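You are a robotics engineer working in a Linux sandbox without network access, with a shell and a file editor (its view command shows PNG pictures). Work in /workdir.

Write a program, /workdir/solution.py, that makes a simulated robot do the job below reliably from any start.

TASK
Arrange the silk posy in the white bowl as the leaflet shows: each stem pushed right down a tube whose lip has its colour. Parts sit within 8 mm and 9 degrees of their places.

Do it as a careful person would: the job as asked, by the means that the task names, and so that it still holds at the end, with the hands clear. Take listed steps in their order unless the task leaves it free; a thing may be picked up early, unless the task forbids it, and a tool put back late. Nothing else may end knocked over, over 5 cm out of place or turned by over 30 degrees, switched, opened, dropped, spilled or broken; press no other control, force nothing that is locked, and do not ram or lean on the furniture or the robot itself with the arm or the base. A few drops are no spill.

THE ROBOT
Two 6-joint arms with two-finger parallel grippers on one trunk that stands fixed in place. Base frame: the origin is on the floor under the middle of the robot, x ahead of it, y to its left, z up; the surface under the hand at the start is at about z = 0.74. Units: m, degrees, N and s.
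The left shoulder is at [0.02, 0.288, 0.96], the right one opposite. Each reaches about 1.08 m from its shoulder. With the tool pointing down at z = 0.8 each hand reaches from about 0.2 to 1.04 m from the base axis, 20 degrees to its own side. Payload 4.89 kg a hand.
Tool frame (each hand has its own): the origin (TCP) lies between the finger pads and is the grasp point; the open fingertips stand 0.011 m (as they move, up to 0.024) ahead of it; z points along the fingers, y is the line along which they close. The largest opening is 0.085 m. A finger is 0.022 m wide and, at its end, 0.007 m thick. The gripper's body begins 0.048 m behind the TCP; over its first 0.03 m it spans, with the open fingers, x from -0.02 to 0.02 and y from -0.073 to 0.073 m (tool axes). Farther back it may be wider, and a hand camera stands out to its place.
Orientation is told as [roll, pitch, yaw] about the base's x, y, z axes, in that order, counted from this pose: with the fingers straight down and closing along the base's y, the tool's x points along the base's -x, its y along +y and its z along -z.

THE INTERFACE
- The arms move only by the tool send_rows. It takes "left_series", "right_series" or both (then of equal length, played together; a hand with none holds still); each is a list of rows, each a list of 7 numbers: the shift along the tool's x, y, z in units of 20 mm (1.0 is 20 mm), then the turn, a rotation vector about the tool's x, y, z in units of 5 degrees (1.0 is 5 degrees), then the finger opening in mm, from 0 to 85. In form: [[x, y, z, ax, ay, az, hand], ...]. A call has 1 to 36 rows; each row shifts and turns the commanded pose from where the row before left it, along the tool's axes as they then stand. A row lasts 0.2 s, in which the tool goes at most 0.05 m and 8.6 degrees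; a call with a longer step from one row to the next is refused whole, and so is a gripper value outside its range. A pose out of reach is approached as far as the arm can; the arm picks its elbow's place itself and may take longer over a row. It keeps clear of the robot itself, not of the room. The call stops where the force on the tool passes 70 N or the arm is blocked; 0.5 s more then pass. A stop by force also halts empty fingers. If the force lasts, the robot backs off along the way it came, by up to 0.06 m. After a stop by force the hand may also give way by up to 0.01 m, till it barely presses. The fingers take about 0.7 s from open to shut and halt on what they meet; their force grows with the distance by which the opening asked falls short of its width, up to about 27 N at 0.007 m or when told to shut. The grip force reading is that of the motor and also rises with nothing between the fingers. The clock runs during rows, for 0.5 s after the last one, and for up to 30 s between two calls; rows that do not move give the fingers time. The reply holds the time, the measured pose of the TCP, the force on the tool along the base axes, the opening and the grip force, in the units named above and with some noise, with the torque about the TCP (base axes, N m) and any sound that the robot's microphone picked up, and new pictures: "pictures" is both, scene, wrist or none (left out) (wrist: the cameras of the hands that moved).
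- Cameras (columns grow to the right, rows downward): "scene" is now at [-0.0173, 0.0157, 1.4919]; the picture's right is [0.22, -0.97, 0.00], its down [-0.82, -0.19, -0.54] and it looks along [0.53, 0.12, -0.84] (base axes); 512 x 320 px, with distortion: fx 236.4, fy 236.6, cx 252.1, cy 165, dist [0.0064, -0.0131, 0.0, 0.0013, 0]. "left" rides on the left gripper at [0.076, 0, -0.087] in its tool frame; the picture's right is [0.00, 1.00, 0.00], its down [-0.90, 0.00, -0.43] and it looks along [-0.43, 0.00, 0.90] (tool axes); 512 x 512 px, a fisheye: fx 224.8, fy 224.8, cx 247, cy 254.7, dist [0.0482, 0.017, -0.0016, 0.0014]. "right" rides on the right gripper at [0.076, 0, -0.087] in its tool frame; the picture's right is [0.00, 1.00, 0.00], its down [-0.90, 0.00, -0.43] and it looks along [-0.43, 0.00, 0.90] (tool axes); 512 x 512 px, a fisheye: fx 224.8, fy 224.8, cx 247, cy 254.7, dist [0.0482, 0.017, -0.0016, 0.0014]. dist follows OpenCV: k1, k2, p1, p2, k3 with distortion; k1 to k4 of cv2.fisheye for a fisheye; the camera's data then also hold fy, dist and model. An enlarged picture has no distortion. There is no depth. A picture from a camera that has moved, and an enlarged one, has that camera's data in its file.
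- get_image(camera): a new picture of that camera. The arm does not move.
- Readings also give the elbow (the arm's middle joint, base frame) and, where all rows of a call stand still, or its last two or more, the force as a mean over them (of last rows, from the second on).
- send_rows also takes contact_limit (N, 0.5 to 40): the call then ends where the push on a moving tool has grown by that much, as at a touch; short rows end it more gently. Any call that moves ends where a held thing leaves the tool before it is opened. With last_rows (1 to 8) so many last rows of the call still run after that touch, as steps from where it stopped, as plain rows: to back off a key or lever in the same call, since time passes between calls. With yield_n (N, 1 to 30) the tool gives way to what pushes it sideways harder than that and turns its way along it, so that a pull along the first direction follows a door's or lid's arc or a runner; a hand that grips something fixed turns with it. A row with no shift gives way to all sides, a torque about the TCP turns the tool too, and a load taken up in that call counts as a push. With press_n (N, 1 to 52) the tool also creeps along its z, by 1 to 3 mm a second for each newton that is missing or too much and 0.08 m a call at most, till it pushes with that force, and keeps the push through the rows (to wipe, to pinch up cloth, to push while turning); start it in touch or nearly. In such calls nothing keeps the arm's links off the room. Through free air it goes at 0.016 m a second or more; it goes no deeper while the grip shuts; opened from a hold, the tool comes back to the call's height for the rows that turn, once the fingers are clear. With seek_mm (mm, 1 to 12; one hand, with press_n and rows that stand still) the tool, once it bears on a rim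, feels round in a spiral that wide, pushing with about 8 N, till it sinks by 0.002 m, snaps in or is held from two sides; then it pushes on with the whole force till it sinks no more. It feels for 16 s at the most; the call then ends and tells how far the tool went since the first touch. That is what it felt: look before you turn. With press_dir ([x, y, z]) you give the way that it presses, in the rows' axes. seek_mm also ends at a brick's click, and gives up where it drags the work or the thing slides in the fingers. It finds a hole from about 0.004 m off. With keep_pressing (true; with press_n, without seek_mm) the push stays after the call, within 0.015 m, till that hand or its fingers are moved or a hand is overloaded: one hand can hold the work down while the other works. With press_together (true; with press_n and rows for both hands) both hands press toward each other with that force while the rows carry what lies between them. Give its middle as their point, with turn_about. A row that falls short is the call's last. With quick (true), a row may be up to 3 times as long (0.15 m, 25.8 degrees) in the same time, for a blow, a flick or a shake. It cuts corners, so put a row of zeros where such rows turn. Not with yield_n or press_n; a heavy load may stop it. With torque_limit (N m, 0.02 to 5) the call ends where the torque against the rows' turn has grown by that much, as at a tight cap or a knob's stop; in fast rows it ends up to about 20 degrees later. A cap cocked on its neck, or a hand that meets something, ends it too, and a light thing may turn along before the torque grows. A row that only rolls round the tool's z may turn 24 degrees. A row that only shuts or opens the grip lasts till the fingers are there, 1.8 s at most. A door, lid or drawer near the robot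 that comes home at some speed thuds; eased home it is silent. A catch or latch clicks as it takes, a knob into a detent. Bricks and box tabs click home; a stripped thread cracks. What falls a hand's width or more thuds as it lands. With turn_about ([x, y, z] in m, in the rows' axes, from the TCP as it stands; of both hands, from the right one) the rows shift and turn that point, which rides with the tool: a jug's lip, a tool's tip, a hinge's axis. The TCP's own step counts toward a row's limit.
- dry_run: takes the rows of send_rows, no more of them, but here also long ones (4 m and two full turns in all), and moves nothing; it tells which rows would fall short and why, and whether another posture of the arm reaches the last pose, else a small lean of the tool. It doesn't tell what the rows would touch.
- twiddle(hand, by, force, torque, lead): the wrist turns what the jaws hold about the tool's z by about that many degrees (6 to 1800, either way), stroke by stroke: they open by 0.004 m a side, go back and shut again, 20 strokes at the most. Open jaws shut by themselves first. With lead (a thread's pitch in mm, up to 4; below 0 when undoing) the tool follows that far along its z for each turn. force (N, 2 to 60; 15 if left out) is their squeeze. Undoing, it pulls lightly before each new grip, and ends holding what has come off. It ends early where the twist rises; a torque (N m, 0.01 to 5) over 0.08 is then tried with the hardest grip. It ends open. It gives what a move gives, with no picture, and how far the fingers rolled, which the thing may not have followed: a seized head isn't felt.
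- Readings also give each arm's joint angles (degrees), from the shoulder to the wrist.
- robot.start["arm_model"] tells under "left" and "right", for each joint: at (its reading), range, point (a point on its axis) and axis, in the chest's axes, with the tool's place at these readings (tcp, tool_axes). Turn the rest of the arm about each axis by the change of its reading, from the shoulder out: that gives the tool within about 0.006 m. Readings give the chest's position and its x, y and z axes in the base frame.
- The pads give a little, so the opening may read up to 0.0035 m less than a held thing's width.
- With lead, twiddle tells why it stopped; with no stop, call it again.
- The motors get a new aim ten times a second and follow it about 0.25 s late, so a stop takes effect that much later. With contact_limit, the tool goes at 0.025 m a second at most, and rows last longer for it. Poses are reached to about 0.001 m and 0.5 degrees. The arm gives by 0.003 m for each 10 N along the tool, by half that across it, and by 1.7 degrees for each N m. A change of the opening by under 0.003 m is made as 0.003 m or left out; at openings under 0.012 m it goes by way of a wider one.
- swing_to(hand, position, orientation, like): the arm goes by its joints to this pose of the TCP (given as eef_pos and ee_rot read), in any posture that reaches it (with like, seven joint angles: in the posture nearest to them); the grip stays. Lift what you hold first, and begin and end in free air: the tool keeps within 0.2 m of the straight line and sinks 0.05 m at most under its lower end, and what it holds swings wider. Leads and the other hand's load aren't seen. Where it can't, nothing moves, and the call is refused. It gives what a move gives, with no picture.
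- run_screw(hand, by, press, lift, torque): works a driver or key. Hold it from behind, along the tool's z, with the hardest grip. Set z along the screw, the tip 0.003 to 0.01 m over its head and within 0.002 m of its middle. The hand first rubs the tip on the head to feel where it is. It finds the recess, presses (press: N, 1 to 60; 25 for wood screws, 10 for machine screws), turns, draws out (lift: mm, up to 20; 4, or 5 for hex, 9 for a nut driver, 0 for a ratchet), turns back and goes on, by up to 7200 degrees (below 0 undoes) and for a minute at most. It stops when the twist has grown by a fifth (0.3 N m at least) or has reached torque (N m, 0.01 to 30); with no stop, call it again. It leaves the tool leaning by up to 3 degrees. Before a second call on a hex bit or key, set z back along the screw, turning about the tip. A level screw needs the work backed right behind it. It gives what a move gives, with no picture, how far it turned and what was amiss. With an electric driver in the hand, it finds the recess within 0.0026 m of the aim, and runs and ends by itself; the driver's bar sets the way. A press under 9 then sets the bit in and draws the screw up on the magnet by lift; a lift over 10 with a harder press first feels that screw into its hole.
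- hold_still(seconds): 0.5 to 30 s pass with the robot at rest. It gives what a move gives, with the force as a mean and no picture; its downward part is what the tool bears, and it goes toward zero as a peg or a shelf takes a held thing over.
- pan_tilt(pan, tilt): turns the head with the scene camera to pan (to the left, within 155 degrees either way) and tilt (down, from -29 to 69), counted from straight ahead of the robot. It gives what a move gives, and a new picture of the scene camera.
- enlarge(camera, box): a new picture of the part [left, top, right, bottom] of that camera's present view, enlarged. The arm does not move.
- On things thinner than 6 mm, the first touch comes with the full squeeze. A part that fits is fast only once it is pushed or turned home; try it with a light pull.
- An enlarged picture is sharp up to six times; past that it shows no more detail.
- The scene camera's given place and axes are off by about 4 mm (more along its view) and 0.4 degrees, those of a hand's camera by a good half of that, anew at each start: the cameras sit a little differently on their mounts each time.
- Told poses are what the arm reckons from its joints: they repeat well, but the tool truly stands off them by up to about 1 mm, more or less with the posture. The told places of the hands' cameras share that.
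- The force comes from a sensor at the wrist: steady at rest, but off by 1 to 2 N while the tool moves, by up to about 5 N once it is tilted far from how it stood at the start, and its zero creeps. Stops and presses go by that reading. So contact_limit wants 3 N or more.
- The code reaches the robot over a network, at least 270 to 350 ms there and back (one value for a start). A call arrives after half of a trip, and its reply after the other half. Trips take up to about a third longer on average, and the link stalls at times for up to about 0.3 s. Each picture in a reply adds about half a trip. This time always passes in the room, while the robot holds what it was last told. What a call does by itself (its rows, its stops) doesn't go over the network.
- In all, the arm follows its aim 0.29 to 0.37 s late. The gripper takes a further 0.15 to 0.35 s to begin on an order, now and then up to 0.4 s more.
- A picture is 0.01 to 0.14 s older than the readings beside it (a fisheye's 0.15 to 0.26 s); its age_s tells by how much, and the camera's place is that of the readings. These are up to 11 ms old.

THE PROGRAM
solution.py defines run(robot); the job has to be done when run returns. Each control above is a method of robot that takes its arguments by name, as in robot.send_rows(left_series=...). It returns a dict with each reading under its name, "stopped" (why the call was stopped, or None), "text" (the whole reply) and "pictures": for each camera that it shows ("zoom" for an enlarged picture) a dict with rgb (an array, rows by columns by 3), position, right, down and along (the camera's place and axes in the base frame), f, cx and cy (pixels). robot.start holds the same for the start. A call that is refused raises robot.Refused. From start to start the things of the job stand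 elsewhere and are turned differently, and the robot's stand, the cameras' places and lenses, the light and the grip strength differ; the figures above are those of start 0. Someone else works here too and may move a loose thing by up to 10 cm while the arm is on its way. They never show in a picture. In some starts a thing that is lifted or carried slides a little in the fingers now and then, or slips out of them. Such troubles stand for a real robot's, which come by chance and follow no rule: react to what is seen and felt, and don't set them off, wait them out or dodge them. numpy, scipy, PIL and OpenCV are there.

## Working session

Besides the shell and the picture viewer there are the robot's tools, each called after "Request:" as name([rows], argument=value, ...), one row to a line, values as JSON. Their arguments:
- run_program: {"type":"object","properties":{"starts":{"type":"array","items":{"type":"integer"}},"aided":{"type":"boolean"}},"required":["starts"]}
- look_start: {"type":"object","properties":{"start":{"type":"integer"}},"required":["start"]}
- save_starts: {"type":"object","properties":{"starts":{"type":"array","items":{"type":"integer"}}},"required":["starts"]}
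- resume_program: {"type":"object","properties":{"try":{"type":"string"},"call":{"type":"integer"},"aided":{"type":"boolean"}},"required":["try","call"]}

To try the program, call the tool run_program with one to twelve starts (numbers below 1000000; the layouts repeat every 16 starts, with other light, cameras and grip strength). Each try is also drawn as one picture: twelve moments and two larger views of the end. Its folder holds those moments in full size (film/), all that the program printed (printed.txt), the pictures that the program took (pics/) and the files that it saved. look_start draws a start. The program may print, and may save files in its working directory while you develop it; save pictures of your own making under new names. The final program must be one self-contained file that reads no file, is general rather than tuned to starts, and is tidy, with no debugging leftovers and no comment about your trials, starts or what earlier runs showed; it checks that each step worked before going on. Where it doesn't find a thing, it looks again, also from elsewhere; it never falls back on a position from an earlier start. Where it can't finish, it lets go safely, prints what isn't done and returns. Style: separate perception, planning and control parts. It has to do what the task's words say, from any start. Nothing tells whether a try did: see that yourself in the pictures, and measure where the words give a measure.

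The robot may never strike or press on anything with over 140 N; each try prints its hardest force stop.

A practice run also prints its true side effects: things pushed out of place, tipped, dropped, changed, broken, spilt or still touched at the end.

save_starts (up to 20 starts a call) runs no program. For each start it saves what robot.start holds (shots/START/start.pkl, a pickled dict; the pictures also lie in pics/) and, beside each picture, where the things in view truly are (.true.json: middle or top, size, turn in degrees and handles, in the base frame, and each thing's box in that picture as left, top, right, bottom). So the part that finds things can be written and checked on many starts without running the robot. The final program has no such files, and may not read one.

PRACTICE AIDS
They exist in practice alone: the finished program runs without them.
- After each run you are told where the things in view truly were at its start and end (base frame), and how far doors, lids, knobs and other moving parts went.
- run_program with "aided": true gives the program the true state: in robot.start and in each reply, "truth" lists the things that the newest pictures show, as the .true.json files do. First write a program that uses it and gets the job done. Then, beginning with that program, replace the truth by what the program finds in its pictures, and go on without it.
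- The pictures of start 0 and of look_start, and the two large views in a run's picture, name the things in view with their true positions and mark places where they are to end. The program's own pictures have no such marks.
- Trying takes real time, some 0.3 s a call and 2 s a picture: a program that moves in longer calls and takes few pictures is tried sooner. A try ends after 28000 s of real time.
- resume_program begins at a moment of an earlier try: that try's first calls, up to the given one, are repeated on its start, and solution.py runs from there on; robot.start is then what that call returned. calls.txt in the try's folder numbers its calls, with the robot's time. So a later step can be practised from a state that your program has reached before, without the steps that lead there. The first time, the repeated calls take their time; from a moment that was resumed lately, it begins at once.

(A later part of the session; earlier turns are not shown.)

```bash
cd /workdir && export OMP_NUM_THREADS=1 && timeout 550 python3 verify.py 050; cat t39.py; grep -n -i "stop\|force" runs/050_start82/calls.txt | head -20; head -5 runs/050_start82/calls.txt; ls runs/050_start82
```

```text
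050_start80 | [0.504 0.178] | pin 4.7,-0.6 r17 | pin 5.2,+0.3 r18 | pin 9.3,+2.2 r17 | pin 8.4,+0.9 r17 | red 3.7,+9.6 r22
050_start81 | [0.518 0.15 ] | pin 5.9,+2.5 r18 | pin 6.5,+1.5 r18 | pin 5.0,+1.9 r18 | pin 7.4,-0.1 r18 | red 5.8,+11.6 r22
050_start82 | [0.555 0.176] | pin 6.3,-0.9 r17 | pin 5.0,-0.5 r18 | pin 5.6,+0.3 r18 | pin 8.4,-0.8 r17 | red 3.1,+9.8 r22
050_start83 | [0.58  0.109] | pin 6.0,-0.0 r18 | pin 7.5,-0.3 r18 | pin 7.4,+1.4 r18 | pin 6.2,+1.3 r18 | red 1.9,+11.6 r22
050_start84 | [0.589 0.117] | pin 7.3,+1.6 r18 | pin 8.4,+0.6 r18 | pin 6.1,+0.6 r18 | pin 3.4,+0.0 r18 | red 3.0,+9.1 r21
050_start85 | [0.553 0.172] | pin 5.7,+1.3 r18 | pin 6.3,+0.8 r18 | pin 5.3,+2.1 r18 | pin 6.3,+0.6 r18 | red 3.4,+11.0 r21
050_start86 | [0.536 0.134] | pin 6.0,-0.1 r18 | pin 5.9,+0.4 r18 | pin 7.4,+0.6 r18 | pin 5.3,+1.8 r18 | red 7.2,+8.5 r21
050_start87 | [0.569 0.15 ] | pin 6.2,+1.1 r18 | pin 5.8,+0.6 r18 | pin 5.2,+0.4 r18 | pin 6.3,+1.0 r18 | red 6.3,+7.9 r22
from ev import *
import sys
run=sys.argv[1]; start=int(run.split('start')[1])
pm=picmap(run); ns=sorted(pm)
first=[picture(run,n) for n in ns[:12]]; cams=[Camera(cast=colour_cast(first[:6])),Camera(cast=colour_cast(first[6:]))]
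S=[View(p,cams[i//6]) for i,p in enumerate(first)]
sc=Scene(); sc.bowl=search_bowl(S)
C=[View(picture(run,n),cams[1 if i<4 else 0]) for i,n in enumerate(ns[12:20])]
sc.bowl=calibrate(C,cams,sc.bowl)
for v in S: v.remount()
print(sc.bowl,[len(sight_lips(v,sc.bowl)) for v in S],[len(sight_lips(v,sc.bowl)) for v in C],[c.cast for c in cams]); sc.bowl=refine_bowl(S,sc.bowl) or sc.bowl; sc.table,sc.leaflet,sc.blocks=find_table(S),find_leaflet(S),find_blocks(S); sc.clutter=find_clutter(S,sc)
found=find_stems(S,sc,ndimage.binary_dilation(sc.table,iterations=12))
sc.loose=[stem for kind in KINDS for stem in [s for s in found if s.kind is kind][:kind.count]]
print(sc.bowl)
for s in found: print(s.kind.name,s.tip.round(3),s.head.round(3),round(s.score,2),s in sc.loose)
pickle.dump(dict(bowl=vars(sc.bowl),leaflet=vars(sc.leaflet),blocks=[vars(b) for b in sc.blocks],stems=[(KINDS.index(x.kind),x.tip,x.axis,x.score) for x in sc.loose],table=sc.table,clutter=sc.clutter,cams=[vars(c) for c in cams]),open(f'data/scene{start}.pkl','wb'))
1 0.3 s dry_run
2 3.2 s send_rows
3 3.6 s dry_run
4 7.2 s send_rows
5 7.6 s enlarge
calls.txt
film
film.png
pics
printed.txt
solution.py
```

View /tmp/ends.png

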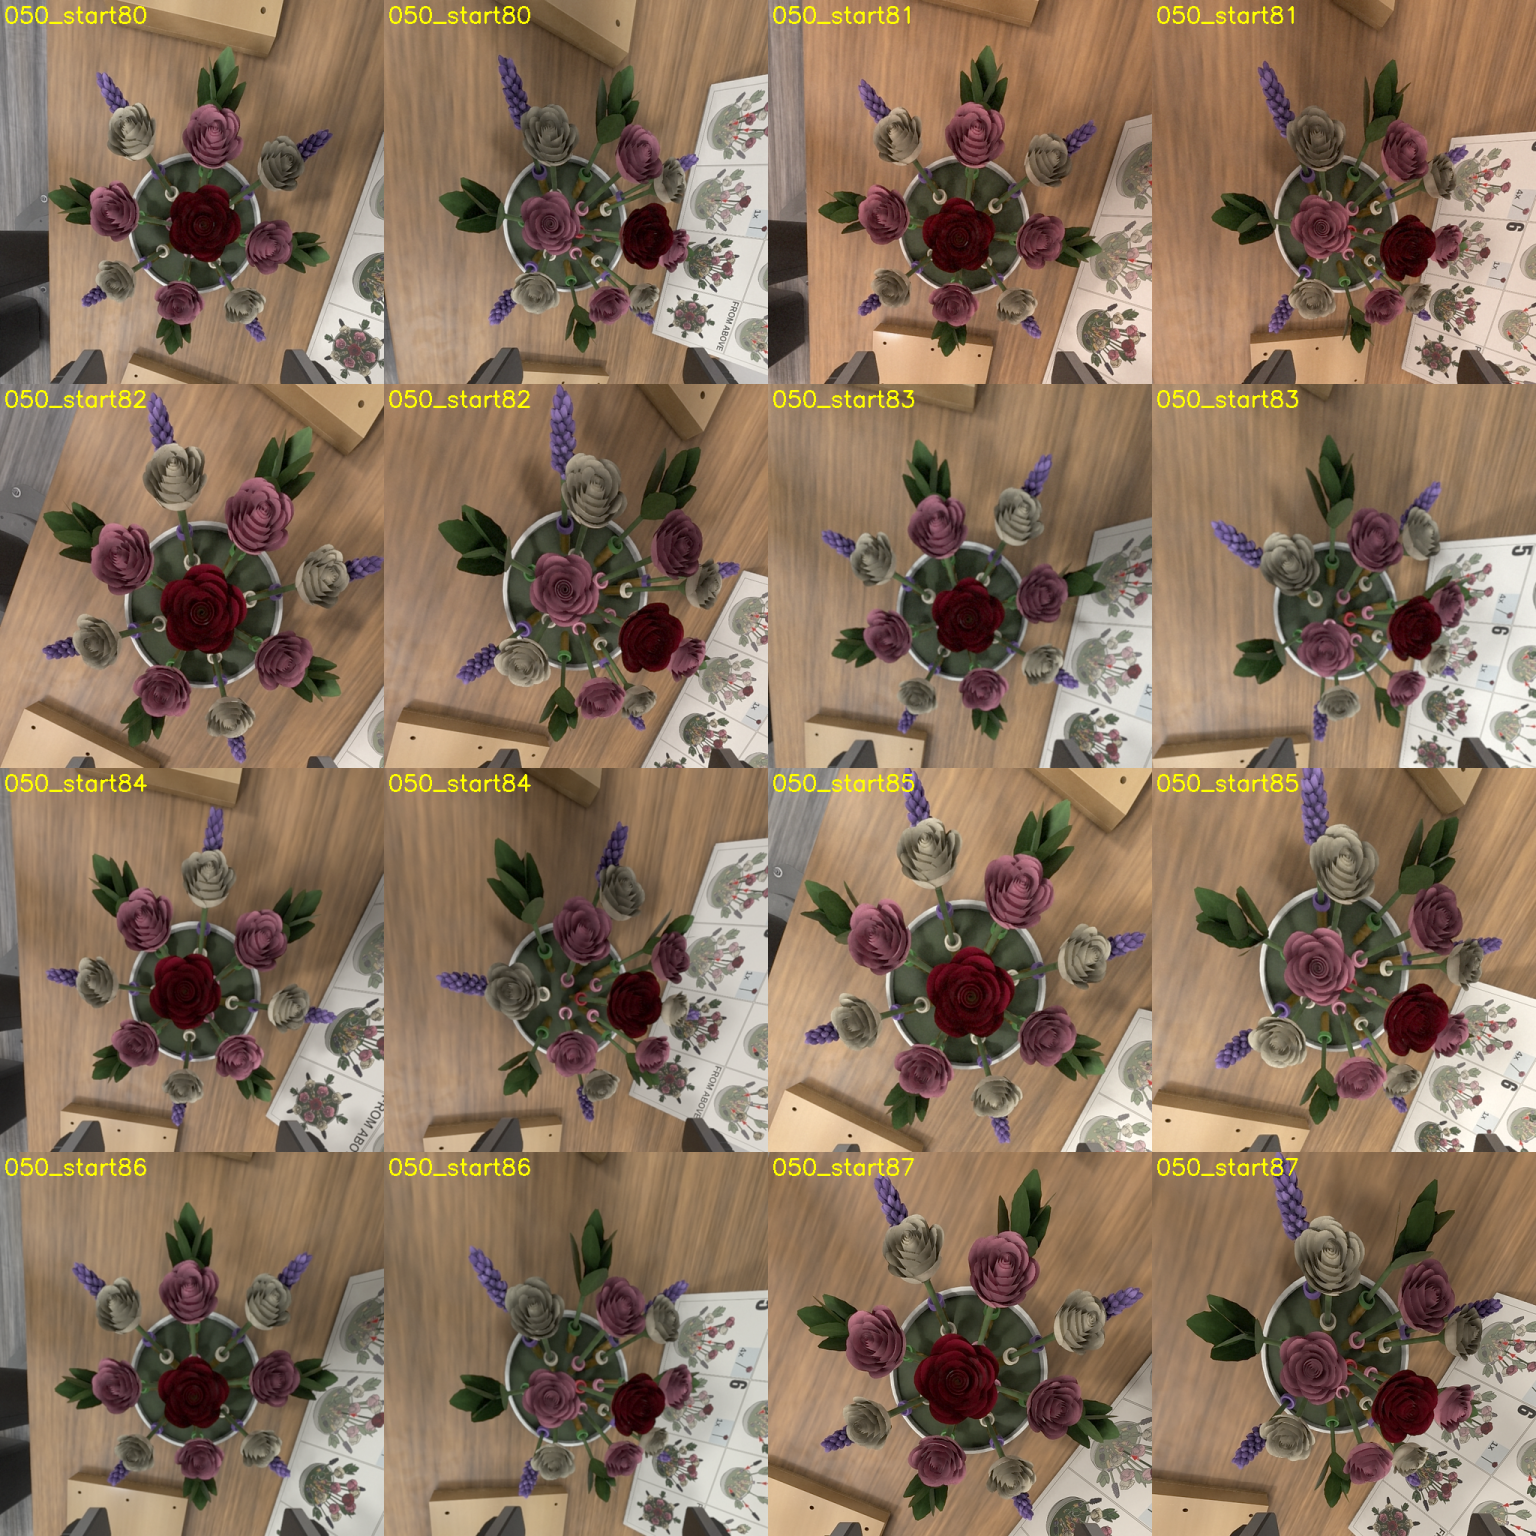

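```bash
cd /workdir; cat t51.py; cat hook.py; echo ------; cat dbg.py; echo -----; cat build.py; python3 t51.py 050_start82 | head -80
```

```text
import sys,re
for run in sys.argv[1:]:
    L=[l.split() for l in open(f'runs/{run}/calls.txt')]; T=[0]+[float(l[1]) for l in L]; K=''.join({'send_rows':'s','enlarge':'e','dry_run':'d','hold_still':'h'}[l[3]] for l in L)
    print(run)
    for m in re.finditer('(?=(ssh(s{2,5})h))',K):
        i=m.start()+3; n=len(m.group(2)); print('  pick',i+1,T[i],[round(T[j+1]-T[j],1) for j in range(i,i+n)])
    for i in range(0,len(K),150): print(i+1,K[i:i+150])


# ---- dev hook ----
import pickle as _pk, time as _time, traceback as _tb, builtins as _bi
_LOG = open('dev.txt', 'w', buffering=1); _EV = []; _S = dict(t=0, n=0, pic=None, truth=[], F=None)
def _log(*a): _bi.print(f"[{_S['n']:4d} {_S['t']:6.1f}]", *a, file=_LOG)
def print(*a): _log('PRINT', *a); _bi.print(f"[{_S['n']}]", *a)
def _st(x): return x and (KINDS.index(x.kind), x.tip.copy(), x.axis.copy(), x.score)
def _state(f):
    sc = f.scene
    return dict(bowl=sc.bowl and vars(sc.bowl).copy(), leaflet=sc.leaflet and vars(sc.leaflet).copy(), blocks=[vars(b).copy() for b in sc.blocks], loose=[_st(x) for x in sc.loose], filled=set(sc.filled),
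                arms=[dict(pose=a.pose, opening=a.opening, asked=a.asked, held=_st(a.held), cam=vars(a.camera).copy()) for a in f.arms])
class _Robot:
    def __init__(s, r): s.r = r; s.start = r.start; s.Refused = r.Refused
    def __getattr__(s, k):
        def call(**kw):
            rep = getattr(s.r, k)(**kw); _S['n'] += 1; _S['t'] = rep.get('t', _S['t']); _S['rep'] = rep
            if rep.get('stopped') and 'as much as was asked' not in rep['stopped']: _log('   stop:', rep['stopped'][:200])
            for w in ('short', 'sound', 'microphone', 'thud'):
                if w in rep['text'][:rep['text'].find('truth')]: i = rep['text'].find(w); _log('   TEXT', rep['text'][max(0, i - 60):i + 160].replace('\n', ' ')); break
            if k == 'enlarge': _S['truth'] = rep.get('truth', [])
            return rep
        return call
def _mm(v): return np.round(np.array(v) * 1000, 1).tolist()
def _hold(h):
    sl = np.degrees(np.arctan2(-h.axis[0], -h.axis[2])); pl = place_held(h)
    return f'pl {pl*1000:.1f} sl {sl:.1f} side {np.degrees(np.arcsin(h.axis[1])):.1f} at {_mm(h.at(pl))} score {h.score:.2f}'
def _true(x):
    c = x.at(x.kind.length / 2); ts = [np.array(t['centre']) - c for t in _S['truth'] if t['name'] == x.kind.name]
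    e = min(ts, key=length, default=None)
    return '' if e is None or length(e) > .04 else f'truth-me {_mm(e)} along {e@x.axis*1000:.1f}'
def _wrap(cls, name, before=None, after=None):
    old = getattr(cls, name) if cls else globals()[name]
    def new(*a, **k):
        c = before(*a, **k) if before else None
        r = old(*a, **k)
        if after: after(r, c, *a, **k)
        return r
    setattr(cls, name, new) if cls else globals().__setitem__(name, new)
def _save(): _pk.dump(_EV, open('events.pkl', 'wb'))
def _ev(tag, **k): _EV.append(dict(tag=tag, n=_S['n'], state=_state(_S['F']), truth=_S['truth'], **k))
_wrap(Arm, 'follow', None, lambda r, c, a, p, **k: (not k and a.distance_to(p[-1]) > .004) and _log('  off goal', a.side, r, _mm(a.pose[:3, 3] - p[-1][:3, 3]), p[-1][:3, 3].round(2)))
def _look(r, c, f, arm, *a): r.n = _S['n']; r.side = arm.side; _ev('look', side=arm.side)
_wrap(Florist, 'look', None, _look)
def _stock(r, c, f):
    sc = f.scene; _log('STOCK', np.round(list(vars(sc.bowl).values()), 4), 'blocks', len(sc.blocks), *[f'{x.kind.name[:4]} {x.score:.2f}' for x in sc.loose]); _ev('stock', table=sc.table, clutter=sc.clutter)
_wrap(Florist, 'take_stock', None, _stock)
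_wrap(None, 'measure_stem', None, lambda r, c, v, x, sc: (_log('  stem', x.kind.name, x.head.round(3), 'NONE' if r is None else f'score {r.score:.2f} dtip {_mm(r.tip-x.tip)} dhead {_mm(r.head-x.head)} z {_mm([r.tip[2]-TABLE, r.head[2]-TABLE])} {_true(r)}'), _ev('stem', views=[w.n for w in v], before=_st(x), after=_st(r))))
_wrap(None, 'measure_held', None, lambda r, c, v, x: (_log('  held', 'NONE' if r is None else f'score {r.score:.2f} dtip {_mm(r.tip-x.tip)} dhead {_mm(r.head-x.head)} {_true(r)}'), _ev('held', views=[w.n for w in v], before=_st(x), after=_st(r))))
_wrap(Florist, 'measure_hold', None, lambda r, c, f, a: _log('  hold', a.side, _hold(a.held), 'gap', a.opening, '' if a.knows_hold else 'UNKNOWN'))
_wrap(Florist, 'grip', lambda f, g: _log('GRIP', g.arm.side, g.stem.kind.name, g.stem.head.round(3), _hold(g.stem.moved(np.linalg.inv(g.pose))), f'gap {g.gap} cost {g.cost:.1f} tilt {tilt(g.pose):.0f}'), lambda r, c, f, g: _log('  got', r, g.arm.opening))
def _tipe(a, g):
    if not a.held: return ''
    e = a.load.tip - a.held.moved(g).tip; ax = a.load.axis; return f'tip off {length(np.cross(e, ax))*1000:.1f}'
_wrap(Arm, 'touches', None, lambda r, c, a, g, *x, **k: _log('  feel', a.side, r, f'left {a.distance_to(g)*1000:.1f}', _tipe(a, g), _S['rep'][a.side + '_contact_force'], a.opening))
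_wrap(Arm, 'move', None, lambda r, c, a, g, *x: x == (0.003,) and _log('  pre', _tipe(a, g)))
_wrap(None, 'is_seated', None, lambda r, c, v, x: (r or _log('  NOT SEATED', x.kind.name, len(v), _true(x)), _ev('seated', views=[w.n for w in v], stem=_st(x), ok=r)))
_wrap(None, 'refine_bowl', None, lambda r, c, v, b: _log('  bowl', r and (_mm([r.x - b.x, r.y - b.y]), round(float(r.yaw - b.yaw), 1)), [len(sight_lips(w, r or b)) for w in v]))
_wrap(None, 'plan_insertion', None, lambda r, c, a, sc: _log('INSERT', a.side, r and (r[0], int(r[1]))))
_wrap(Florist, 'insert', None, lambda r, c, f, a, o: (_log('  inserted', r, len(f.scene.filled), 'aside', o, 'gap', a.opening), _ev('insert', ok=r), _save()))
_wrap(Florist, 'push', lambda f, g: _log('PUSH', g.arm.side, g.stem.kind.name, g.stem.head.round(3), g.away.round(2), f'cost {g.cost:.1f} tilt {tilt(g.pose):.0f}'))
_wrap(Arm, 'weigh', None, lambda r, c, a: _log('  weigh', round(r, 2)))
_wrap(Florist, 'put_down', lambda f, a: _log('PUT DOWN', a.side))
def run(robot):
    t0 = _time.time(); f = _S['F'] = Florist(_Robot(robot))
    try: _bi.print('done', f.arrange()); f.withdraw()
    except Exception: _log(_tb.format_exc()); _bi.print('CRASH', _tb.format_exc()[-300:])
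    _ev('end'); _save(); _bi.print('filled', len(f.scene.filled), 't', _S['t'], 'real', round(_time.time() - t0), 'cpu', round(_time.process_time()), 'MB', __import__('resource').getrusage(0).ru_maxrss >> 10)
------


def run(robot):
    import pickle, time
    s = robot.start
    old = pickle.load(open('/workdir/shots/9/start.pkl', 'rb'))
    for k in ('arm_model',): s[k] = s.get(k) or old[k]
    s['pictures'] = old['pictures']
    f = _S['F'] = Florist(_Robot(robot)); L, R = f.arms
    d = pickle.load(open('/workdir/data/scene57.pkl', 'rb'))
    sc = f.scene = Scene(Bowl(**d['bowl']), Placed(**d['leaflet']), [Placed(**b) for b in d['blocks']], [])
    sc.table = d['table']; sc.clutter = d['clutter']; sc.filled = {0, 1, 3}; f.calibrated = True; sc.given_up = {CREAM, PINK, RED}
    for a, c in zip(f.arms, d['cams']): a.camera = Camera(**c)
    print(f.arrange(), len(sc.filled)); f.withdraw(); _ev('end'); _save()
-----
import glob,sys
text=''.join(open(f).read() for f in sorted(glob.glob('/workdir/src/[a-d]_*.py')))
for extra in sys.argv[1:]: text+=open(extra).read()
open('/workdir/solution.py','w').write(text); compile(text,'s','exec'); print(len(text.splitlines()),'lines')
050_start82
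  pick 80 128.2 [3.6, 2.1, 2.8]
  pick 125 218.2 [3.6, 2.0, 2.8]
  pick 242 445.9 [3.6, 2.2, 2.8]
  pick 286 531.4 [3.6, 2.0, 2.8]
  pick 332 629.9 [3.6, 2.2, 2.8]
  pick 373 714.1 [3.6, 2.1, 2.7]
  pick 414 799.2 [3.7, 2.2, 2.8]
  pick 455 888.6 [3.5, 2.0, 2.8]
  pick 497 984.0 [3.5, 2.2, 2.9]
  pick 552 1095.0 [3.6, 2.0, 2.8]
  pick 606 1201.3 [3.6, 2.0, 2.8]
  pick 662 1331.3 [3.6, 2.2, 2.8]
  pick 725 1461.2 [3.6, 2.1, 2.9]
  pick 778 1582.0 [3.5, 1.6, 2.8]
  pick 834 1710.2 [3.6, 2.0, 2.8]
  pick 899 1859.7 [3.6, 2.2, 2.8]
  pick 971 1999.1 [3.6, 2.0, 2.8]
  pick 1026 2135.7 [3.7, 2.0, 2.8]
  pick 1080 2242.2 [3.6, 2.2, 2.8]
1 dsdsedsedsedsedsedsedsdsedsedsedsedsedsedsedsedsedsedsdsedsedsedsedsedsedsedsshssshsdssdsheedsdssshesssssssedssdsedsedsedsshssshsdsdsheedsdssshessssss
151 sdsssdsheedsdssshessssssssdsssdsheedsdssshessssssssdsssdsheedsdssshesssssssedsdsedsedsedsshssshsdsdsheedsdssshesssssssedssdsedsedsedsshssshsdsdsheedsd
301 ssshesssssssssedssdsedsedsedsshssshsdsdsheedsdssshesssssssedsedsedsedsshssshsdsdsheedsdshesssssssedsdsedsedsedsshssshsdsdsheedsdssshesssssssedsedsedse
451 dsshssshsdsdsheedsdshesssssssedsdssedsedsedsshssshsdsdsheedsssssssheedsdssshesssssssedsdssedsedsedsshssshsdsdsheedsssssssheedsdssshesssssssedsssedseds
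601 edsshssshsdsdsheedsssssssheedsdssshesssssssedssedsedsedsdssshssshsdssssdsdsedsedsedsedsedsedsdsedsedsedsedsedsedsedsedsedsshssshsdsdsheedsssssssheedsd
751 ssshesssssssedsedssedsedsshssshsdsdsheedsssssssheedsdssshesssssssedssdssedsedsedsshssshsdsdsheedsssssssheedsdssshesssssssedsdsedsedsedsdsedsedsedsshss
901 shsdsdsheedsdssssdsdsedsedsedsedsedsedsdsedsedsedsedsedsedsedsedsedsshssshsdsdsheedsssssssheedsdssshesssssssedssedsssedsedsshssshsdsdsheedsssssssheeds
1051 dssshesssssssedsdsedsedsedsshssshsdsdsheedsssssssheedsdssshesssssssedsdsedsedsedsedseds
```

```bash
cd /workdir; sed -n 765,792p runs/050_start82/calls.txt; cat ev.py; cat src/c_planning.py | sed -n 1,470p
```

```text
765 1560.7 s send_rows
766 1561.0 s enlarge
767 1561.7 s dry_run
768 1564.7 s send_rows
769 1566.7 s send_rows
770 1567.1 s enlarge
771 1567.7 s dry_run
772 1575.2 s send_rows
773 1575.5 s enlarge
774 1576.5 s dry_run
775 1579.1 s send_rows
776 1580.6 s send_rows
777 1582.0 s hold_still
778 1585.5 s send_rows
779 1587.1 s send_rows
780 1589.9 s send_rows
781 1591.3 s hold_still
782 1593.7 s send_rows
783 1594.5 s dry_run
784 1597.9 s send_rows
785 1598.3 s dry_run
786 1605.9 s send_rows
787 1607.3 s hold_still
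788 1607.7 s enlarge
789 1608.3 s enlarge
790 1609.1 s dry_run
791 1611.0 s send_rows
792 1612.4 s send_rows
from dev import *
import json
def events(run): return pickle.load(open(f'/workdir/runs/{run}/events.pkl','rb'))
@cache
def picmap(run):
    import os
    calls=[int(l.split()[0]) for l in open(f'/workdir/runs/{run}/calls.txt') if 'enlarge' in l]
    pics=sorted(int(f.split('_')[0]) for f in os.listdir(f'/workdir/runs/{run}/pics') if f.endswith('zoom.png'))
    assert len(calls)==len(pics),(len(calls),len(pics))
    return dict(zip(calls,pics))
def picture(run,n):
    n=picmap(run)[n]
    d=json.load(open(f'/workdir/runs/{run}/pics/{n:03d}_zoom.json')); d['rgb']=cv2.imread(f'/workdir/runs/{run}/pics/{n:03d}_zoom.png')[...,::-1].copy(); return d
def st_(x): return x and Stem(KINDS[x[0]],x[1],x[2],x[3])
def view_of(run,e):
    a=e['state']['arms'][e['side']=='right']; p=picture(run,e['n']); v=View(p,Camera(**a['cam'])); v.rgb=p['rgb']; v.n=e['n']; v.side=e['side']
    for b in e['state']['arms']: v.cover_with_hand(b['pose'],b['opening'])
    if e['state']['filled']: v.cover_with_heads([Bowl(**e['state']['bowl']).seated(i) for i in e['state']['filled']])
    return v
def sheet(ims,cols,out,size=None):
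    ims=[cv2.resize(i,(size,size),interpolation=cv2.INTER_AREA) if size else i for i in ims]
    while len(ims)%cols: ims.append(ims[0]*0)
    cv2.imwrite(out,np.vstack([np.hstack(ims[i:i+cols]) for i in range(0,len(ims),cols)]))
def gam(im,g=.7): return (255*(im/255.)**g).astype(np.uint8)


# =============================================================================
# Planning
# =============================================================================

CAMERA_PLACE = np.array([0.076, 0, -0.087])  # in the tool's axes
CAMERA_AXES = frame([-0.43, 0, 0.9], Y)
CAMERA_SIGHT = unit([-0.12, 0, 1])           # where it sees well past the fingers
FINGERTIP = 0.0245                           # ahead of the tool's origin, with the hand shut
APPROACH = 0.07                              # from so far back the hand comes straight on
LIFT = 0.16                                  # so far it carries a stem straight off
PUSH = 0.06                                  # so far it pushes a stem that it cannot get round
WIDE = 0.085                                 # the largest opening
RELEASE = 0.014                              # by so much the fingers open to let go
HOVER = 0.014                                # of the tip over the lip, before it goes in
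NEAR_TIP = 0.023                             # fingers that hold a stick nearer to its tip hide that
AWKWARD = 6.5                                # the cost of a grip that is better avoided
ROLLS, FINE_ROLLS = np.arange(0, 360, 10), np.arange(0, 360, 5)


class Kinematics:
    """The joint angles and the links of one arm, for poses of its tool."""

    def __init__(self, model, chest):
        moving = [0, 1, 3, 4, 5, 6]
        points, axes = np.array(model["point"])[moving], np.array(model["axis"])[moving]
        self.readings, self.limits = np.array(model["at"])[moving], np.array(model["range"])[moving]
        tool = pose(np.array(model["tool_axes"]).T, model["tcp"] + chest)
        points, fingers, side = points + chest, tool[:3, 2], axes[1]
        self.base = points[0]
        self.upper, self.fore = length(np.cross(np.diff(points[1:4], axis=0), side))
        self.hand = (tool[:3, 3] - points[4]) @ fingers
        wrist = tool[:3, 3] - self.hand * fingers
        self.link, self.offset = length(wrist - points[4]), (wrist - self.base) @ side
        self.signs = np.sign(dot(axes, np.array([UP, side, side, side, np.cross(fingers, side), fingers])))
        self.zero = self.solve(tool)[0]
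        self.failures = []  # poses that have led to trouble

    def solve(self, poses):
        """The arm's angles, and the places of its elbow, the end of its forearm and its wrist joints."""
        x, y, z, place = np.moveaxis(poses[..., :3, :], -1, 0)
        wrist = place - self.hand * z - self.base
        bearing = (np.arctan2(wrist[..., 1], wrist[..., 0])
                   - np.arcsin(np.clip(self.offset / length(wrist[..., :2]), -1, 1)))
        out = heading(np.degrees(bearing))
        side = np.cross(UP, out)
        link = unit(np.cross(z, side))
        end = wrist - self.link * link - self.offset * side
        cosine = (dot(end, end) - self.upper ** 2 - self.fore ** 2) / (2 * self.upper * self.fore)
        bend = np.arccos(np.clip(cosine, -1, 1))
        lean = (np.arctan2(dot(end, out), end[..., 2])
                - np.arctan2(self.fore * np.sin(bend), self.upper + self.fore * np.cos(bend)))
        angles = [bearing, lean, bend, np.pi / 2 - np.arctan2(link[..., 2], dot(link, out)) - lean - bend,
                  np.arcsin(np.clip(dot(z, side), -1, 1)), np.arctan2(dot(y, link), -dot(x, link))]
        elbow = self.upper * (out * np.sin(lean)[..., None] + UP * np.cos(lean)[..., None])
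        return np.degrees(np.stack(angles, -1)), self.base + np.stack([elbow, end, end + self.offset * side, wrist], -2)

    def joints(self, poses):
        joints = self.readings + self.signs * (self.solve(poses)[0] - self.zero)
        joints[..., 5] = (joints[..., 5] + 180) % 360 - 180
        return joints

    def slack(self, poses):
        """By about how many degrees the arm keeps off its limits and its singular postures."""
        angles, places = self.solve(poses)
        joints = self.joints(poses)
        return np.min([np.minimum(joints - self.limits[:, 0], self.limits[:, 1] - joints).min(-1) - 4,
                       angles[..., 1] + 46, angles[..., 2] - 14, 157 - angles[..., 2], 68 - np.abs(angles[..., 4]),
                       400 * (length((places[..., 3, :] - self.base)[..., :2]) - 0.18)], 0)

    def strain(self, poses):
        """The cost of a pose for the arm. Poses like those that have led to trouble cost more."""
        slack = self.slack(poses)
        cost = np.where(slack > 0, ramp(slack, 15, 0) ** 2 + (tilt(poses) / 45) ** 2, np.inf)
        for failure in self.failures:
            apart = length(np.swapaxes(poses - failure, -1, -2))
            cost = cost + 1.5 * ramp(apart[..., 3], 0.04, 0) * ramp(apart[..., :3].max(-1), 0.8, 0)
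        return cost

    def spheres(self, poses):
        """Spheres round the links, from the shoulder to the hand."""
        elbow, end, link, wrist = np.moveaxis(self.solve(poses)[1], -2, 0)
        centres = [self.base + (elbow - self.base) * share + link - end for share in np.linspace(0, 1, 6)]
        centres += [elbow + (end - elbow) * share for share in np.linspace(0, 1, 6)] + [link, wrist]
        centres += [backed(poses, distance)[..., :3, 3] for distance in (0.19, 0.15)]
        return np.stack(centres, -2), np.array([0.1] + [0.075] * 6 + [0.06] * 7 + [0.05] * 2)

    def between(self, start, goal, stride=0.04):
        """Poses on a straight way, with the last joint turning evenly inside its range."""
        first, last = self.joints(np.array([start, goal]))[:, 5]
        count = int(length(goal[:3, 3] - start[:3, 3]) / stride) + 1
        while True:
            share = np.linspace(0, 1, count + 1)
            blend = start + (goal - start) * share[:, None, None]
            poses = pose(frame(blend[:, :3, 2], X + 0.3 * UP), blend[:, :3, 3])
            roll = self.signs[5] * (first + (last - first) * share - self.joints(poses)[:, 5])
            poses = poses @ pose(turn(UP, roll[:, None]), np.zeros(3))
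            steps = np.linalg.inv(poses[:-1]) @ poses[1:]
            largest = np.degrees(Rotation.from_matrix(steps[:, :3, :3]).magnitude().max())
            if largest < 8 or count > 90:
                return poses
            count = int(count * largest / 8) + 1

    def along(self, corners):
        """Poses on the way through those corners."""
        return np.vstack([self.between(start, goal, 0.025) for start, goal in zip(corners, corners[1:])])


@cache
def hand_points(gap):
    """Points all over the outside of the hand, in the tool's axes."""
    points = []
    for low, high in hand_boxes(gap):
        counts = np.ceil((high - low) / (0.011 if high[2] > 0 else 0.027)).astype(int) + 1
        box = grid(*map(np.linspace, low, high, counts)).reshape(-1, 3)
        points.append(box[box_distance(box, low, high) > -1e-6])
    return np.vstack(points)


def clearance(centres, radii, gap, approach):
    """The least distance from the hand, and the space it comes through, to spheres in the tool's axes."""
    return np.min([(box_distance(centres, low - approach * UP, high) - radii).min(-1, initial=1)
                   for low, high in hand_boxes(gap)], 0)


def body_of(arm, tool):
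    """Spheres that fill an arm and its hand, with the tool at that pose."""
    points = carried(tool, hand_points(arm.gap))
    return [arm.kinematics.spheres(tool), (points, np.full(len(points), 0.004))]


def parked_mate(arm):
    return body_of(arm.mate, arm.mate.rest)


class Obstacles:
    """The fixed things of a scene, together with some stems and the body of the other arm."""

    def __init__(self, scene, stems=(), body=(), solid=True):
        self.scene, self.solid = scene, solid
        parts = [spheres_of(stems), *body]
        if solid and scene.bowl:
            parts.append((scene.bowl.lips(), np.full(len(TUBES), 0.007)))
        if solid and scene.clutter is not None:
            parts.append((scene.clutter + 0.04 * UP, np.full(len(scene.clutter), 0.03)))
        self.centres, self.radii = (np.concatenate(part) for part in zip(*parts))

    def solid_distance(self, points, table=True):
        if not self.solid:
            return np.ones(points.shape[:-1])
        scene, height = self.scene, points[..., 2]
        distances = [np.maximum(points[..., 0] - 0.15, height - 0.88)] + [height - TABLE] * table
        for block in scene.blocks:
            top = np.array([BLOCK_HALF, BLOCK_HALF, BLOCK_TOP - TABLE])
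            distances.append(box_distance(block.local(points), -top, top))
        if scene.leaflet:
            local = scene.leaflet.local(points)
            beside = np.abs(local[..., 1]) - LEAFLET_WIDTH / 2
            distances.append(np.max([local @ LEAFLET_FACE, beside, height - LEAFLET_TOP], 0))
        if scene.bowl:
            radius = length((points - scene.bowl.centre)[..., :2])
            flare = np.interp(height, [TABLE, 0.755, 0.775, BOWL_RIM], [0.058, 0.072, 0.08, BOWL_RADIUS])
            distances.append(np.maximum(radius - flare, height - 0.808))
        return np.min(distances, 0)

    def near(self, points, reach):
        low, high = points.reshape(-1, 3).min(0), points.reshape(-1, 3).max(0)
        keep = box_distance(self.centres, low, high) < reach + self.radii
        return self.centres[keep], self.radii[keep]

    def room_for_spheres(self, centres, radii, table=True):
        """The least distance from each set of spheres to the obstacles."""
        others, sizes = self.near(centres, 0.07 + radii.max())
        apart = (length(centres[..., None, :] - others) - sizes).min(-1, initial=1)
        return (np.minimum(self.solid_distance(centres, table), apart) - radii).min(-1)

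    def room_for_hand(self, poses, gap, approach=0.0):
        """The least distance from the hand to the obstacles, also while it comes on from behind."""
        points = carried(poses, hand_points(gap))
        centres, radii = self.near(points, 0.03 + approach)
        return np.minimum(self.solid_distance(points).min(-1), clearance(within(poses, centres), radii, gap, approach))

    def room_for_arm(self, arm, poses, gap, approach=0.0):
        """The same for the whole arm, and for the hand beside its own shoulder."""
        rooms = [self.room_for_hand(poses, gap, approach)]
        for each in (backed(poses, distance) for distance in {0.0, approach}):
            centres, radii = arm.kinematics.spheres(each)
            rooms.append(self.room_for_spheres(centres[..., 2:, :], radii[2:]) - 0.005)
            rooms.append(clearance(within(each, centres[..., :4, :]), radii[:4], gap, 0))
        return np.min(rooms, 0)


def crowding(room, least, enough):
    """The cost of a clearance: nothing where it is enough, 4 at the least that will do."""
    return np.where(room >= least, 4 * ramp(room, enough, least) ** 2, np.inf)


def ranked(costs, surcharge, batch=100):
    """The indices and the costs of the possible choices, the best first. Surcharges are dear to compute,
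    so they are asked for only once they can matter."""
    order, totals = np.argsort(costs)[:np.isfinite(costs).sum()], np.full(len(costs), np.inf)
    for start in range(0, len(order), batch):
        part, others = order[start:start + batch], order[start + batch:]
        totals[part] = costs[part] + surcharge(part)
        while np.isfinite(totals.min()) and totals.min() <= costs[others].min(initial=np.inf):
            index = totals.argmin()
            yield index, totals[index]
            totals[index] = np.inf


def cheapest(costs, surcharge, batch=100):
    return next(ranked(costs, surcharge, batch), (None, np.inf))


# ----- ways and viewpoints ---------------------------------------------------

def plan_ways(arm, goal, obstacles):
    """The free ways to the goal, each a list of its corners, the best first. The last ones begin
    with a step that unfolds a cramped arm."""
    def room(poses):
        result = obstacles.room_for_arm(arm, poses, arm.gap)
        if arm.held:
            centres, radii = arm.held.spheres()
            result = np.minimum(result, obstacles.room_for_spheres(carried(poses, centres), radii))
        return result

    def surcharge(part):
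        poses = arm.kinematics.along([arm.pose] + ways[part[0]])
        if arm.kinematics.slack(poses).min() < min(0, slack_at_ends - 1):
            return np.inf
        return crowding(room(poses).min(), min(0.008, room_at_ends - 0.003), room_at_ends - 0.002)

    ends = np.array([arm.pose, goal])
    room_at_ends, slack_at_ends = min(room(ends).min(), 0.03), arm.kinematics.slack(ends).min()
    straight, ways = arm.kinematics.along(ends), [[goal]]
    for height, pull, shares in product((0.93, 0.99, 1.05, 1.11, 1.18), (0, 0.12), product((0, 0.3), (0.7, 1))):
        corners = straight[np.round(np.array(shares) * (len(straight) - 1)).astype(int)]
        inward = unit((arm.rest - corners)[:, :3, 3] * [1, 1, 0])
        corners = shifted(corners, UP * np.maximum(height - corners[:, 2:3, 3], 0) + pull * inward)
        ways.append([corner for corner in corners if length((ends - corner)[:, :3, 3]).min() > 0.005] + [goal])
    lengths = [length(np.diff(np.array([arm.pose] + way)[:, :3, 3], axis=0)).sum() + 0.1 * len(way) for way in ways]
    upright = pose(frame(-UP, arm.pose[:3, 0]), arm.pose[:3, 3])
    outward = shifted(arm.pose, 0.05 * unit(arm.pose[:3, 3] - arm.kinematics.base))
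    ways = [first + way for first in ([], [upright], [outward]) for way in ways]
    costs = np.add.outer([0, 10, 10], 2 * np.array(lengths)).ravel()
    return (ways[index] for index, _ in ranked(costs, surcharge, 1))


def plan_viewpoint(arm, target, sight, obstacles, after, distances=(0.23, 0.28, 0.34)):
    """A pose from which the arm's camera looks at the target in that direction, or None."""
    axes = frame(sight, heading(ROLLS[::2])) @ frame(CAMERA_SIGHT, X).T
    poses = np.vstack([pose(axes, target - sight * distance - axes @ CAMERA_PLACE) for distance in distances])
    roll = np.abs(arm.kinematics.joints(poses)[:, 5] - arm.kinematics.joints(after)[5])
    costs = arm.kinematics.strain(poses) + roll / 150 + np.repeat(distances, len(axes)) * 15
    index, _ = cheapest(costs, lambda part: crowding(obstacles.room_for_arm(arm, poses[part], WIDE), 0.02, 0.04), 20)
    return None if index is None else poses[index]


def plan_looks(arm, stem, obstacles):
    """Up to three viewpoints that show a loose stem well, from different sides."""
    line = stem.at(np.linspace(0, stem.kind.length, 8))
    target, lean = line.mean(0), 0.75 if abs(stem.axis[2]) > 0.9 else 0.5
    sights = [-UP] + [unit(lean * heading(bearing) - UP) for bearing in range(0, 360, 45)]
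    rays = line[:, None] - np.array(sights)[:, None, None] * np.arange(0.012, 0.2, 0.008)[:, None]
    seen = (obstacles.room_for_spheres(rays, np.zeros(1)) > 0).mean(1)
    across = unit(np.cross(sights, stem.axis))
    merit, looks = seen + 0.01 * np.cross(sights, stem.axis)[:, 2] ** 2, []
    while len(looks) < 3 and merit.max() > 0.02:
        index = merit.argmax()
        look = plan_viewpoint(arm, target, sights[index], obstacles, looks[-1] if looks else arm.pose)
        merit[index] = 0
        if look is not None:
            looks.append(look)
            merit = np.minimum(merit, seen * (0.1 + angle_between(across, across[index]) / 60))
    return looks


def plan_round(arm, scene):
    """Viewpoints that together show all of the posy."""
    obstacles, looks = Obstacles(scene, scene.posy() + scene.loose, parked_mate(arm)), []
    for sight in [-UP] + [unit(0.5 * heading(bearing) - UP) for bearing in (0, 90, 180, 270)]:
        look = plan_viewpoint(arm, scene.bowl.centre + 0.14 * UP, sight, obstacles, looks[-1] if looks else arm.pose)
        looks += [] if look is None else [look]
    return looks


# ----- gripping a stem -------------------------------------------------------

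@dataclass
class Grip:
    """How a hand is to take a stem."""
    arm: object
    stem: Stem
    pose: np.ndarray
    gap: float               # the opening with which it comes
    cost: float = 0.0
    away: np.ndarray = None  # the direction in which it leaves
    pushes: bool = False     # it does not lift the stem, but pushes it along


def hold(kind, place, slant, depth, aside=0.0):
    """A stem in the tool's axes: the fingers hold it at that place, at that depth and at that angle."""
    to_tip = X * np.sin(np.radians(slant)) + UP * np.cos(np.radians(slant))
    return Stem(kind, UP * depth + Y * aside + to_tip * place, -to_tip)


def head_hold(kind, slant):
    return hold(kind, kind.head, slant, 0.01)


def setting_hold(kind, depth=0.021):
    """The hold for putting a stem in. A flower is held by its head, which leaves room for its
    neighbours. The blades of a leaf sprig give no firm hold, so that is held by its stick."""
    return hold(kind, 0.048, kind.slant, depth) if kind is LEAF else head_hold(kind, kind.slant)


def place_held(held):
    """The place along a held stem that lies between the fingertips."""
    return (0.012 * UP - held.tip) @ held.axis


def is_by_head(held):
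    return place_held(held) > held.kind.bare


def is_ready(held):
    """Whether a stem can be put in as it is held."""
    if held.kind is LEAF:
        return 0.044 < place_held(held) < LEAF.bare and angle_between(held.axis, setting_hold(LEAF).axis) < 15
    return is_by_head(held)


def is_of_use(held):
    """Whether a stem can be put in as it is held, or at least be measured and handed over."""
    return is_ready(held) or (held.kind is not LEAF and held.axis[2] < 0.5 and place_held(held) > NEAR_TIP)


def width_held(held):
    return held.kind.width if is_by_head(held) else 2 * STICK_RADIUS


def frame_of(stem):
    return pose(frame(stem.axis, np.cross(stem.axis, UP + 0.001 * X)), stem.tip)


def tool_poses(held, stem, rolls=ROLLS):
    """The poses of the tool, rolled about the stem, in which what it holds lies where the stem does."""
    rolled = frame_of(stem) @ pose(turn(UP, rolls[:, None]), np.zeros(3))
    return rolled @ np.linalg.inv(pose(frame(held.axis, Y), held.tip))


def grip_choices(kind):
    """All holds of a kind of stem, each with its opening and its cost."""
    for slant, spare in product((12, 20, 28, 38, 50, 60, 72, 82, 98, -20, -38, -60, -82, -98), (0.02, 0.009)):
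        cost = abs(slant - kind.slant) / 12 + 1.5 * (spare < 0.02) + 3.5 * (kind is LEAF)
        yield head_hold(kind, slant), kind.width + spare, cost
    for depth, gap in product((0.013, 0.016, 0.0185, 0.0205, 0.022), (0.02, 0.014, 0.01)):
        cost = ((depth - 0.013) / 0.008) ** 2 + ((0.02 - gap) / 0.008) ** 2 + 3 * (depth > 0.021)
        if kind is LEAF and depth > 0.018:
            yield setting_hold(kind, depth), gap, cost - 0.4
        places = np.arange(kind.bare - 0.013, 0.008, -0.01)
        for place, slant in product(places, (58, 70, 82, 94, 106, -58, -70, -82, -94, -106)):
            if (kind.head - place) * np.sin(np.radians(abs(slant))) > kind.width / 2 + 0.012:
                in_the_way = abs(slant) < 80 and not (slant == 70 and kind.head - place > 0.058)
                handy = (((place - kind.head + 0.06) / 0.025) ** 2 + 0.4 * (slant < 0) + 2.5 * in_the_way
                         + (place < NEAR_TIP))
                total = cost + (3 + 0.3 * handy if kind is LEAF else handy)
                for aside in (0, 0.0015, -0.0015) if gap == 0.01 and abs(slant) == 82 else (0,):
                    yield hold(kind, place, slant, depth, aside), gap, total + 1000 * abs(aside)
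    for place, slant in product((0.025, 0.045), (128, 140, -128, -140)):
        yield hold(kind, place, slant, 0.013), 0.02, 3.5


@cache
def grip_table(kind):
    """The tool's poses in a stem's own axes for all holds and rolls, with their openings and costs,
    and whether the stem has to change hands before it goes in."""
    stem = Stem(kind, np.zeros(3), X)
    holds, gaps, costs = zip(*grip_choices(kind))
    poses = np.linalg.inv(frame_of(stem)) @ np.vstack([tool_poses(held, stem) for held in holds])
    changes_hands = [kind is not LEAF and not is_ready(held) for held in holds]
    return poses, *(np.repeat(each, len(ROLLS)) for each in (gaps, costs, changes_hands))


def near_edge(scene, points):
    """How near each point is to the edge of the table, from 0 to 1."""
    return ramp(CELL * ndimage.distance_transform_edt(scene.table)[cell_of(points)], 0.07, 0)


def cost_of_coming(arm, poses, gap, fixed, loose):
    """The cost of all that the arm comes near to as it comes on to those poses."""
    firm, soft = fixed.room_for_arm(arm, poses, gap, APPROACH), loose.room_for_hand(poses, gap, APPROACH)
    cost = crowding(firm, 0.0005, 0.0035) + 800 * np.maximum(0.003 - soft, 0)
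    return np.where(arm.kinematics.slack(backed(poses, APPROACH)) > 0, cost, np.inf)


def cost_of_leaving(grip, steps, fixed, loose):
    """The cost of all that the hand and the stem rub against as they leave in those steps."""
    centres, radii = grip.stem.spheres()
    shifts = steps[:, None] * grip.away
    poses, total = shifted(grip.pose, shifts), 0
    for obstacles, weight in ((fixed, 2500), (loose, 1200)):
        for room in (obstacles.room_for_spheres(centres + shifts[:, None], radii),
                     obstacles.room_for_hand(poses, grip.gap)):
            total += weight * max(min(room[0], 0.003) - room.min() - 0.0005, 0)
    return total + (np.inf if grip.arm.kinematics.slack(poses[-1]) < -2 else 0)


def best_of(grips, steps, fixed, loose):
    """The grip that costs least with its way out, or None."""
    index, cost = cheapest(np.array([grip.cost for grip in grips]),
                           lambda part: [cost_of_leaving(grips[i], steps, fixed, loose) for i in part], 1)
    return None if index is None else replace(grips[index], cost=cost)


def plan_lift(arm, stem, fixed, loose, setter):
    """The best way to take hold of a stem and to lift it, so that it stays over the table; or None.
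    Holds with which the stem ends up in the setter's hand are preferred."""
    poses, gaps, costs, changes_hands = grip_table(stem.kind)
    if setter and stem.kind is fixed.scene.next_kind():
        costs = costs + 3 * (changes_hands == (arm is setter))
    poses = frame_of(stem) @ poses
    lowest = (poses[:, 2, 3] + FINGERTIP * poses[:, 2, 2] - 0.011 * np.abs(poses[:, 2, 0])
              - (gaps / 2 + 0.007) * np.abs(poses[:, 2, 1]))
    keep = (tilt(poses) < 55) & (lowest > TABLE + 0.0005)
    poses, gaps = poses[keep], gaps[keep]
    costs = costs[keep] + arm.kinematics.strain(poses) + (tilt(poses) / 45) ** 2

    def surcharge(part):
        result = np.zeros(len(part))
        for gap in set(gaps[part]):
            result[gaps[part] == gap] = cost_of_coming(arm, poses[part][gaps[part] == gap], gap, fixed, loose)
        return result

    index, cost = cheapest(costs, surcharge)
    if index is None:
        return None
    ways = np.array([stem.axis] if stem.is_upright else [UP] + [
        unit(UP + slope * heading(bearing)) for slope in (0.45, 1.1) for bearing in range(0, 360, 30)])
    risks = near_edge(fixed.scene, stem.head + LIFT * ways)
    costs = cost + angle_between(ways, ways[0]) / 40 + 1.5 * (risks - risks.min())
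    grips = [Grip(arm, stem, poses[index], gaps[index], *choice) for choice in zip(costs, ways)]
    return best_of(grips, np.append(np.arange(0, 0.03, 0.003), np.linspace(0.03, LIFT, 12)), fixed, loose)


def plan_push(arm, stem, fixed, loose):
    """The best way for the shut fingers to come down beyond a stem's head and to push it along, or None."""
    choices = grid(np.arange(-30, 31, 10), np.arange(-45, 46, 15), [0, 0.007, -0.007], [1, -1])
    veer, lean, aside, side = choices.reshape(-1, 4).T
    ways, end, gap = turn(UP, veer[:, None]) @ unit(stem.axis * [-1, -1, 0]), stem.ends[1], 0.004
    fingertips = end - UP * min(0.008, end[2] - TABLE - 0.006) - 0.018 * ways + aside[:, None] * np.cross(UP, ways)
    poses = backed(pose(turn(ways, lean[:, None]) @ frame(-UP, side[:, None] * ways), fingertips), FINGERTIP)
    centres, radii = stem.spheres()
    freed = fixed.room_for_spheres(centres + PUSH * ways[:, None], radii, table=False)
    costs = (AWKWARD + np.abs(veer) / 40 + 150 * np.abs(aside) + 2 * ramp(freed, 0.03, 0)
             + arm.kinematics.strain(poses) + 10 * near_edge(fixed.scene, stem.head + PUSH * ways) ** 2
             + cost_of_coming(arm, poses, gap, fixed, loose))
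    grips = [Grip(arm, stem, start, gap, cost, way, True) for start, cost, way in zip(poses, costs, ways)]
    return best_of(grips, np.linspace(0, PUSH, 13), fixed, loose)


def cost_of(grip):
    return grip.cost if grip else np.inf


def plan_grip(arm, stem, scene, neighbours, setter, tubes=()):
    """The best grip of a loose stem among its neighbours, once those tubes are filled too; or None.
    As a last resort the hand may brush past the posy."""
    posy, standing, mate = scene.posy(tubes), [other for other in neighbours if other.is_upright], parked_mate(arm)
```

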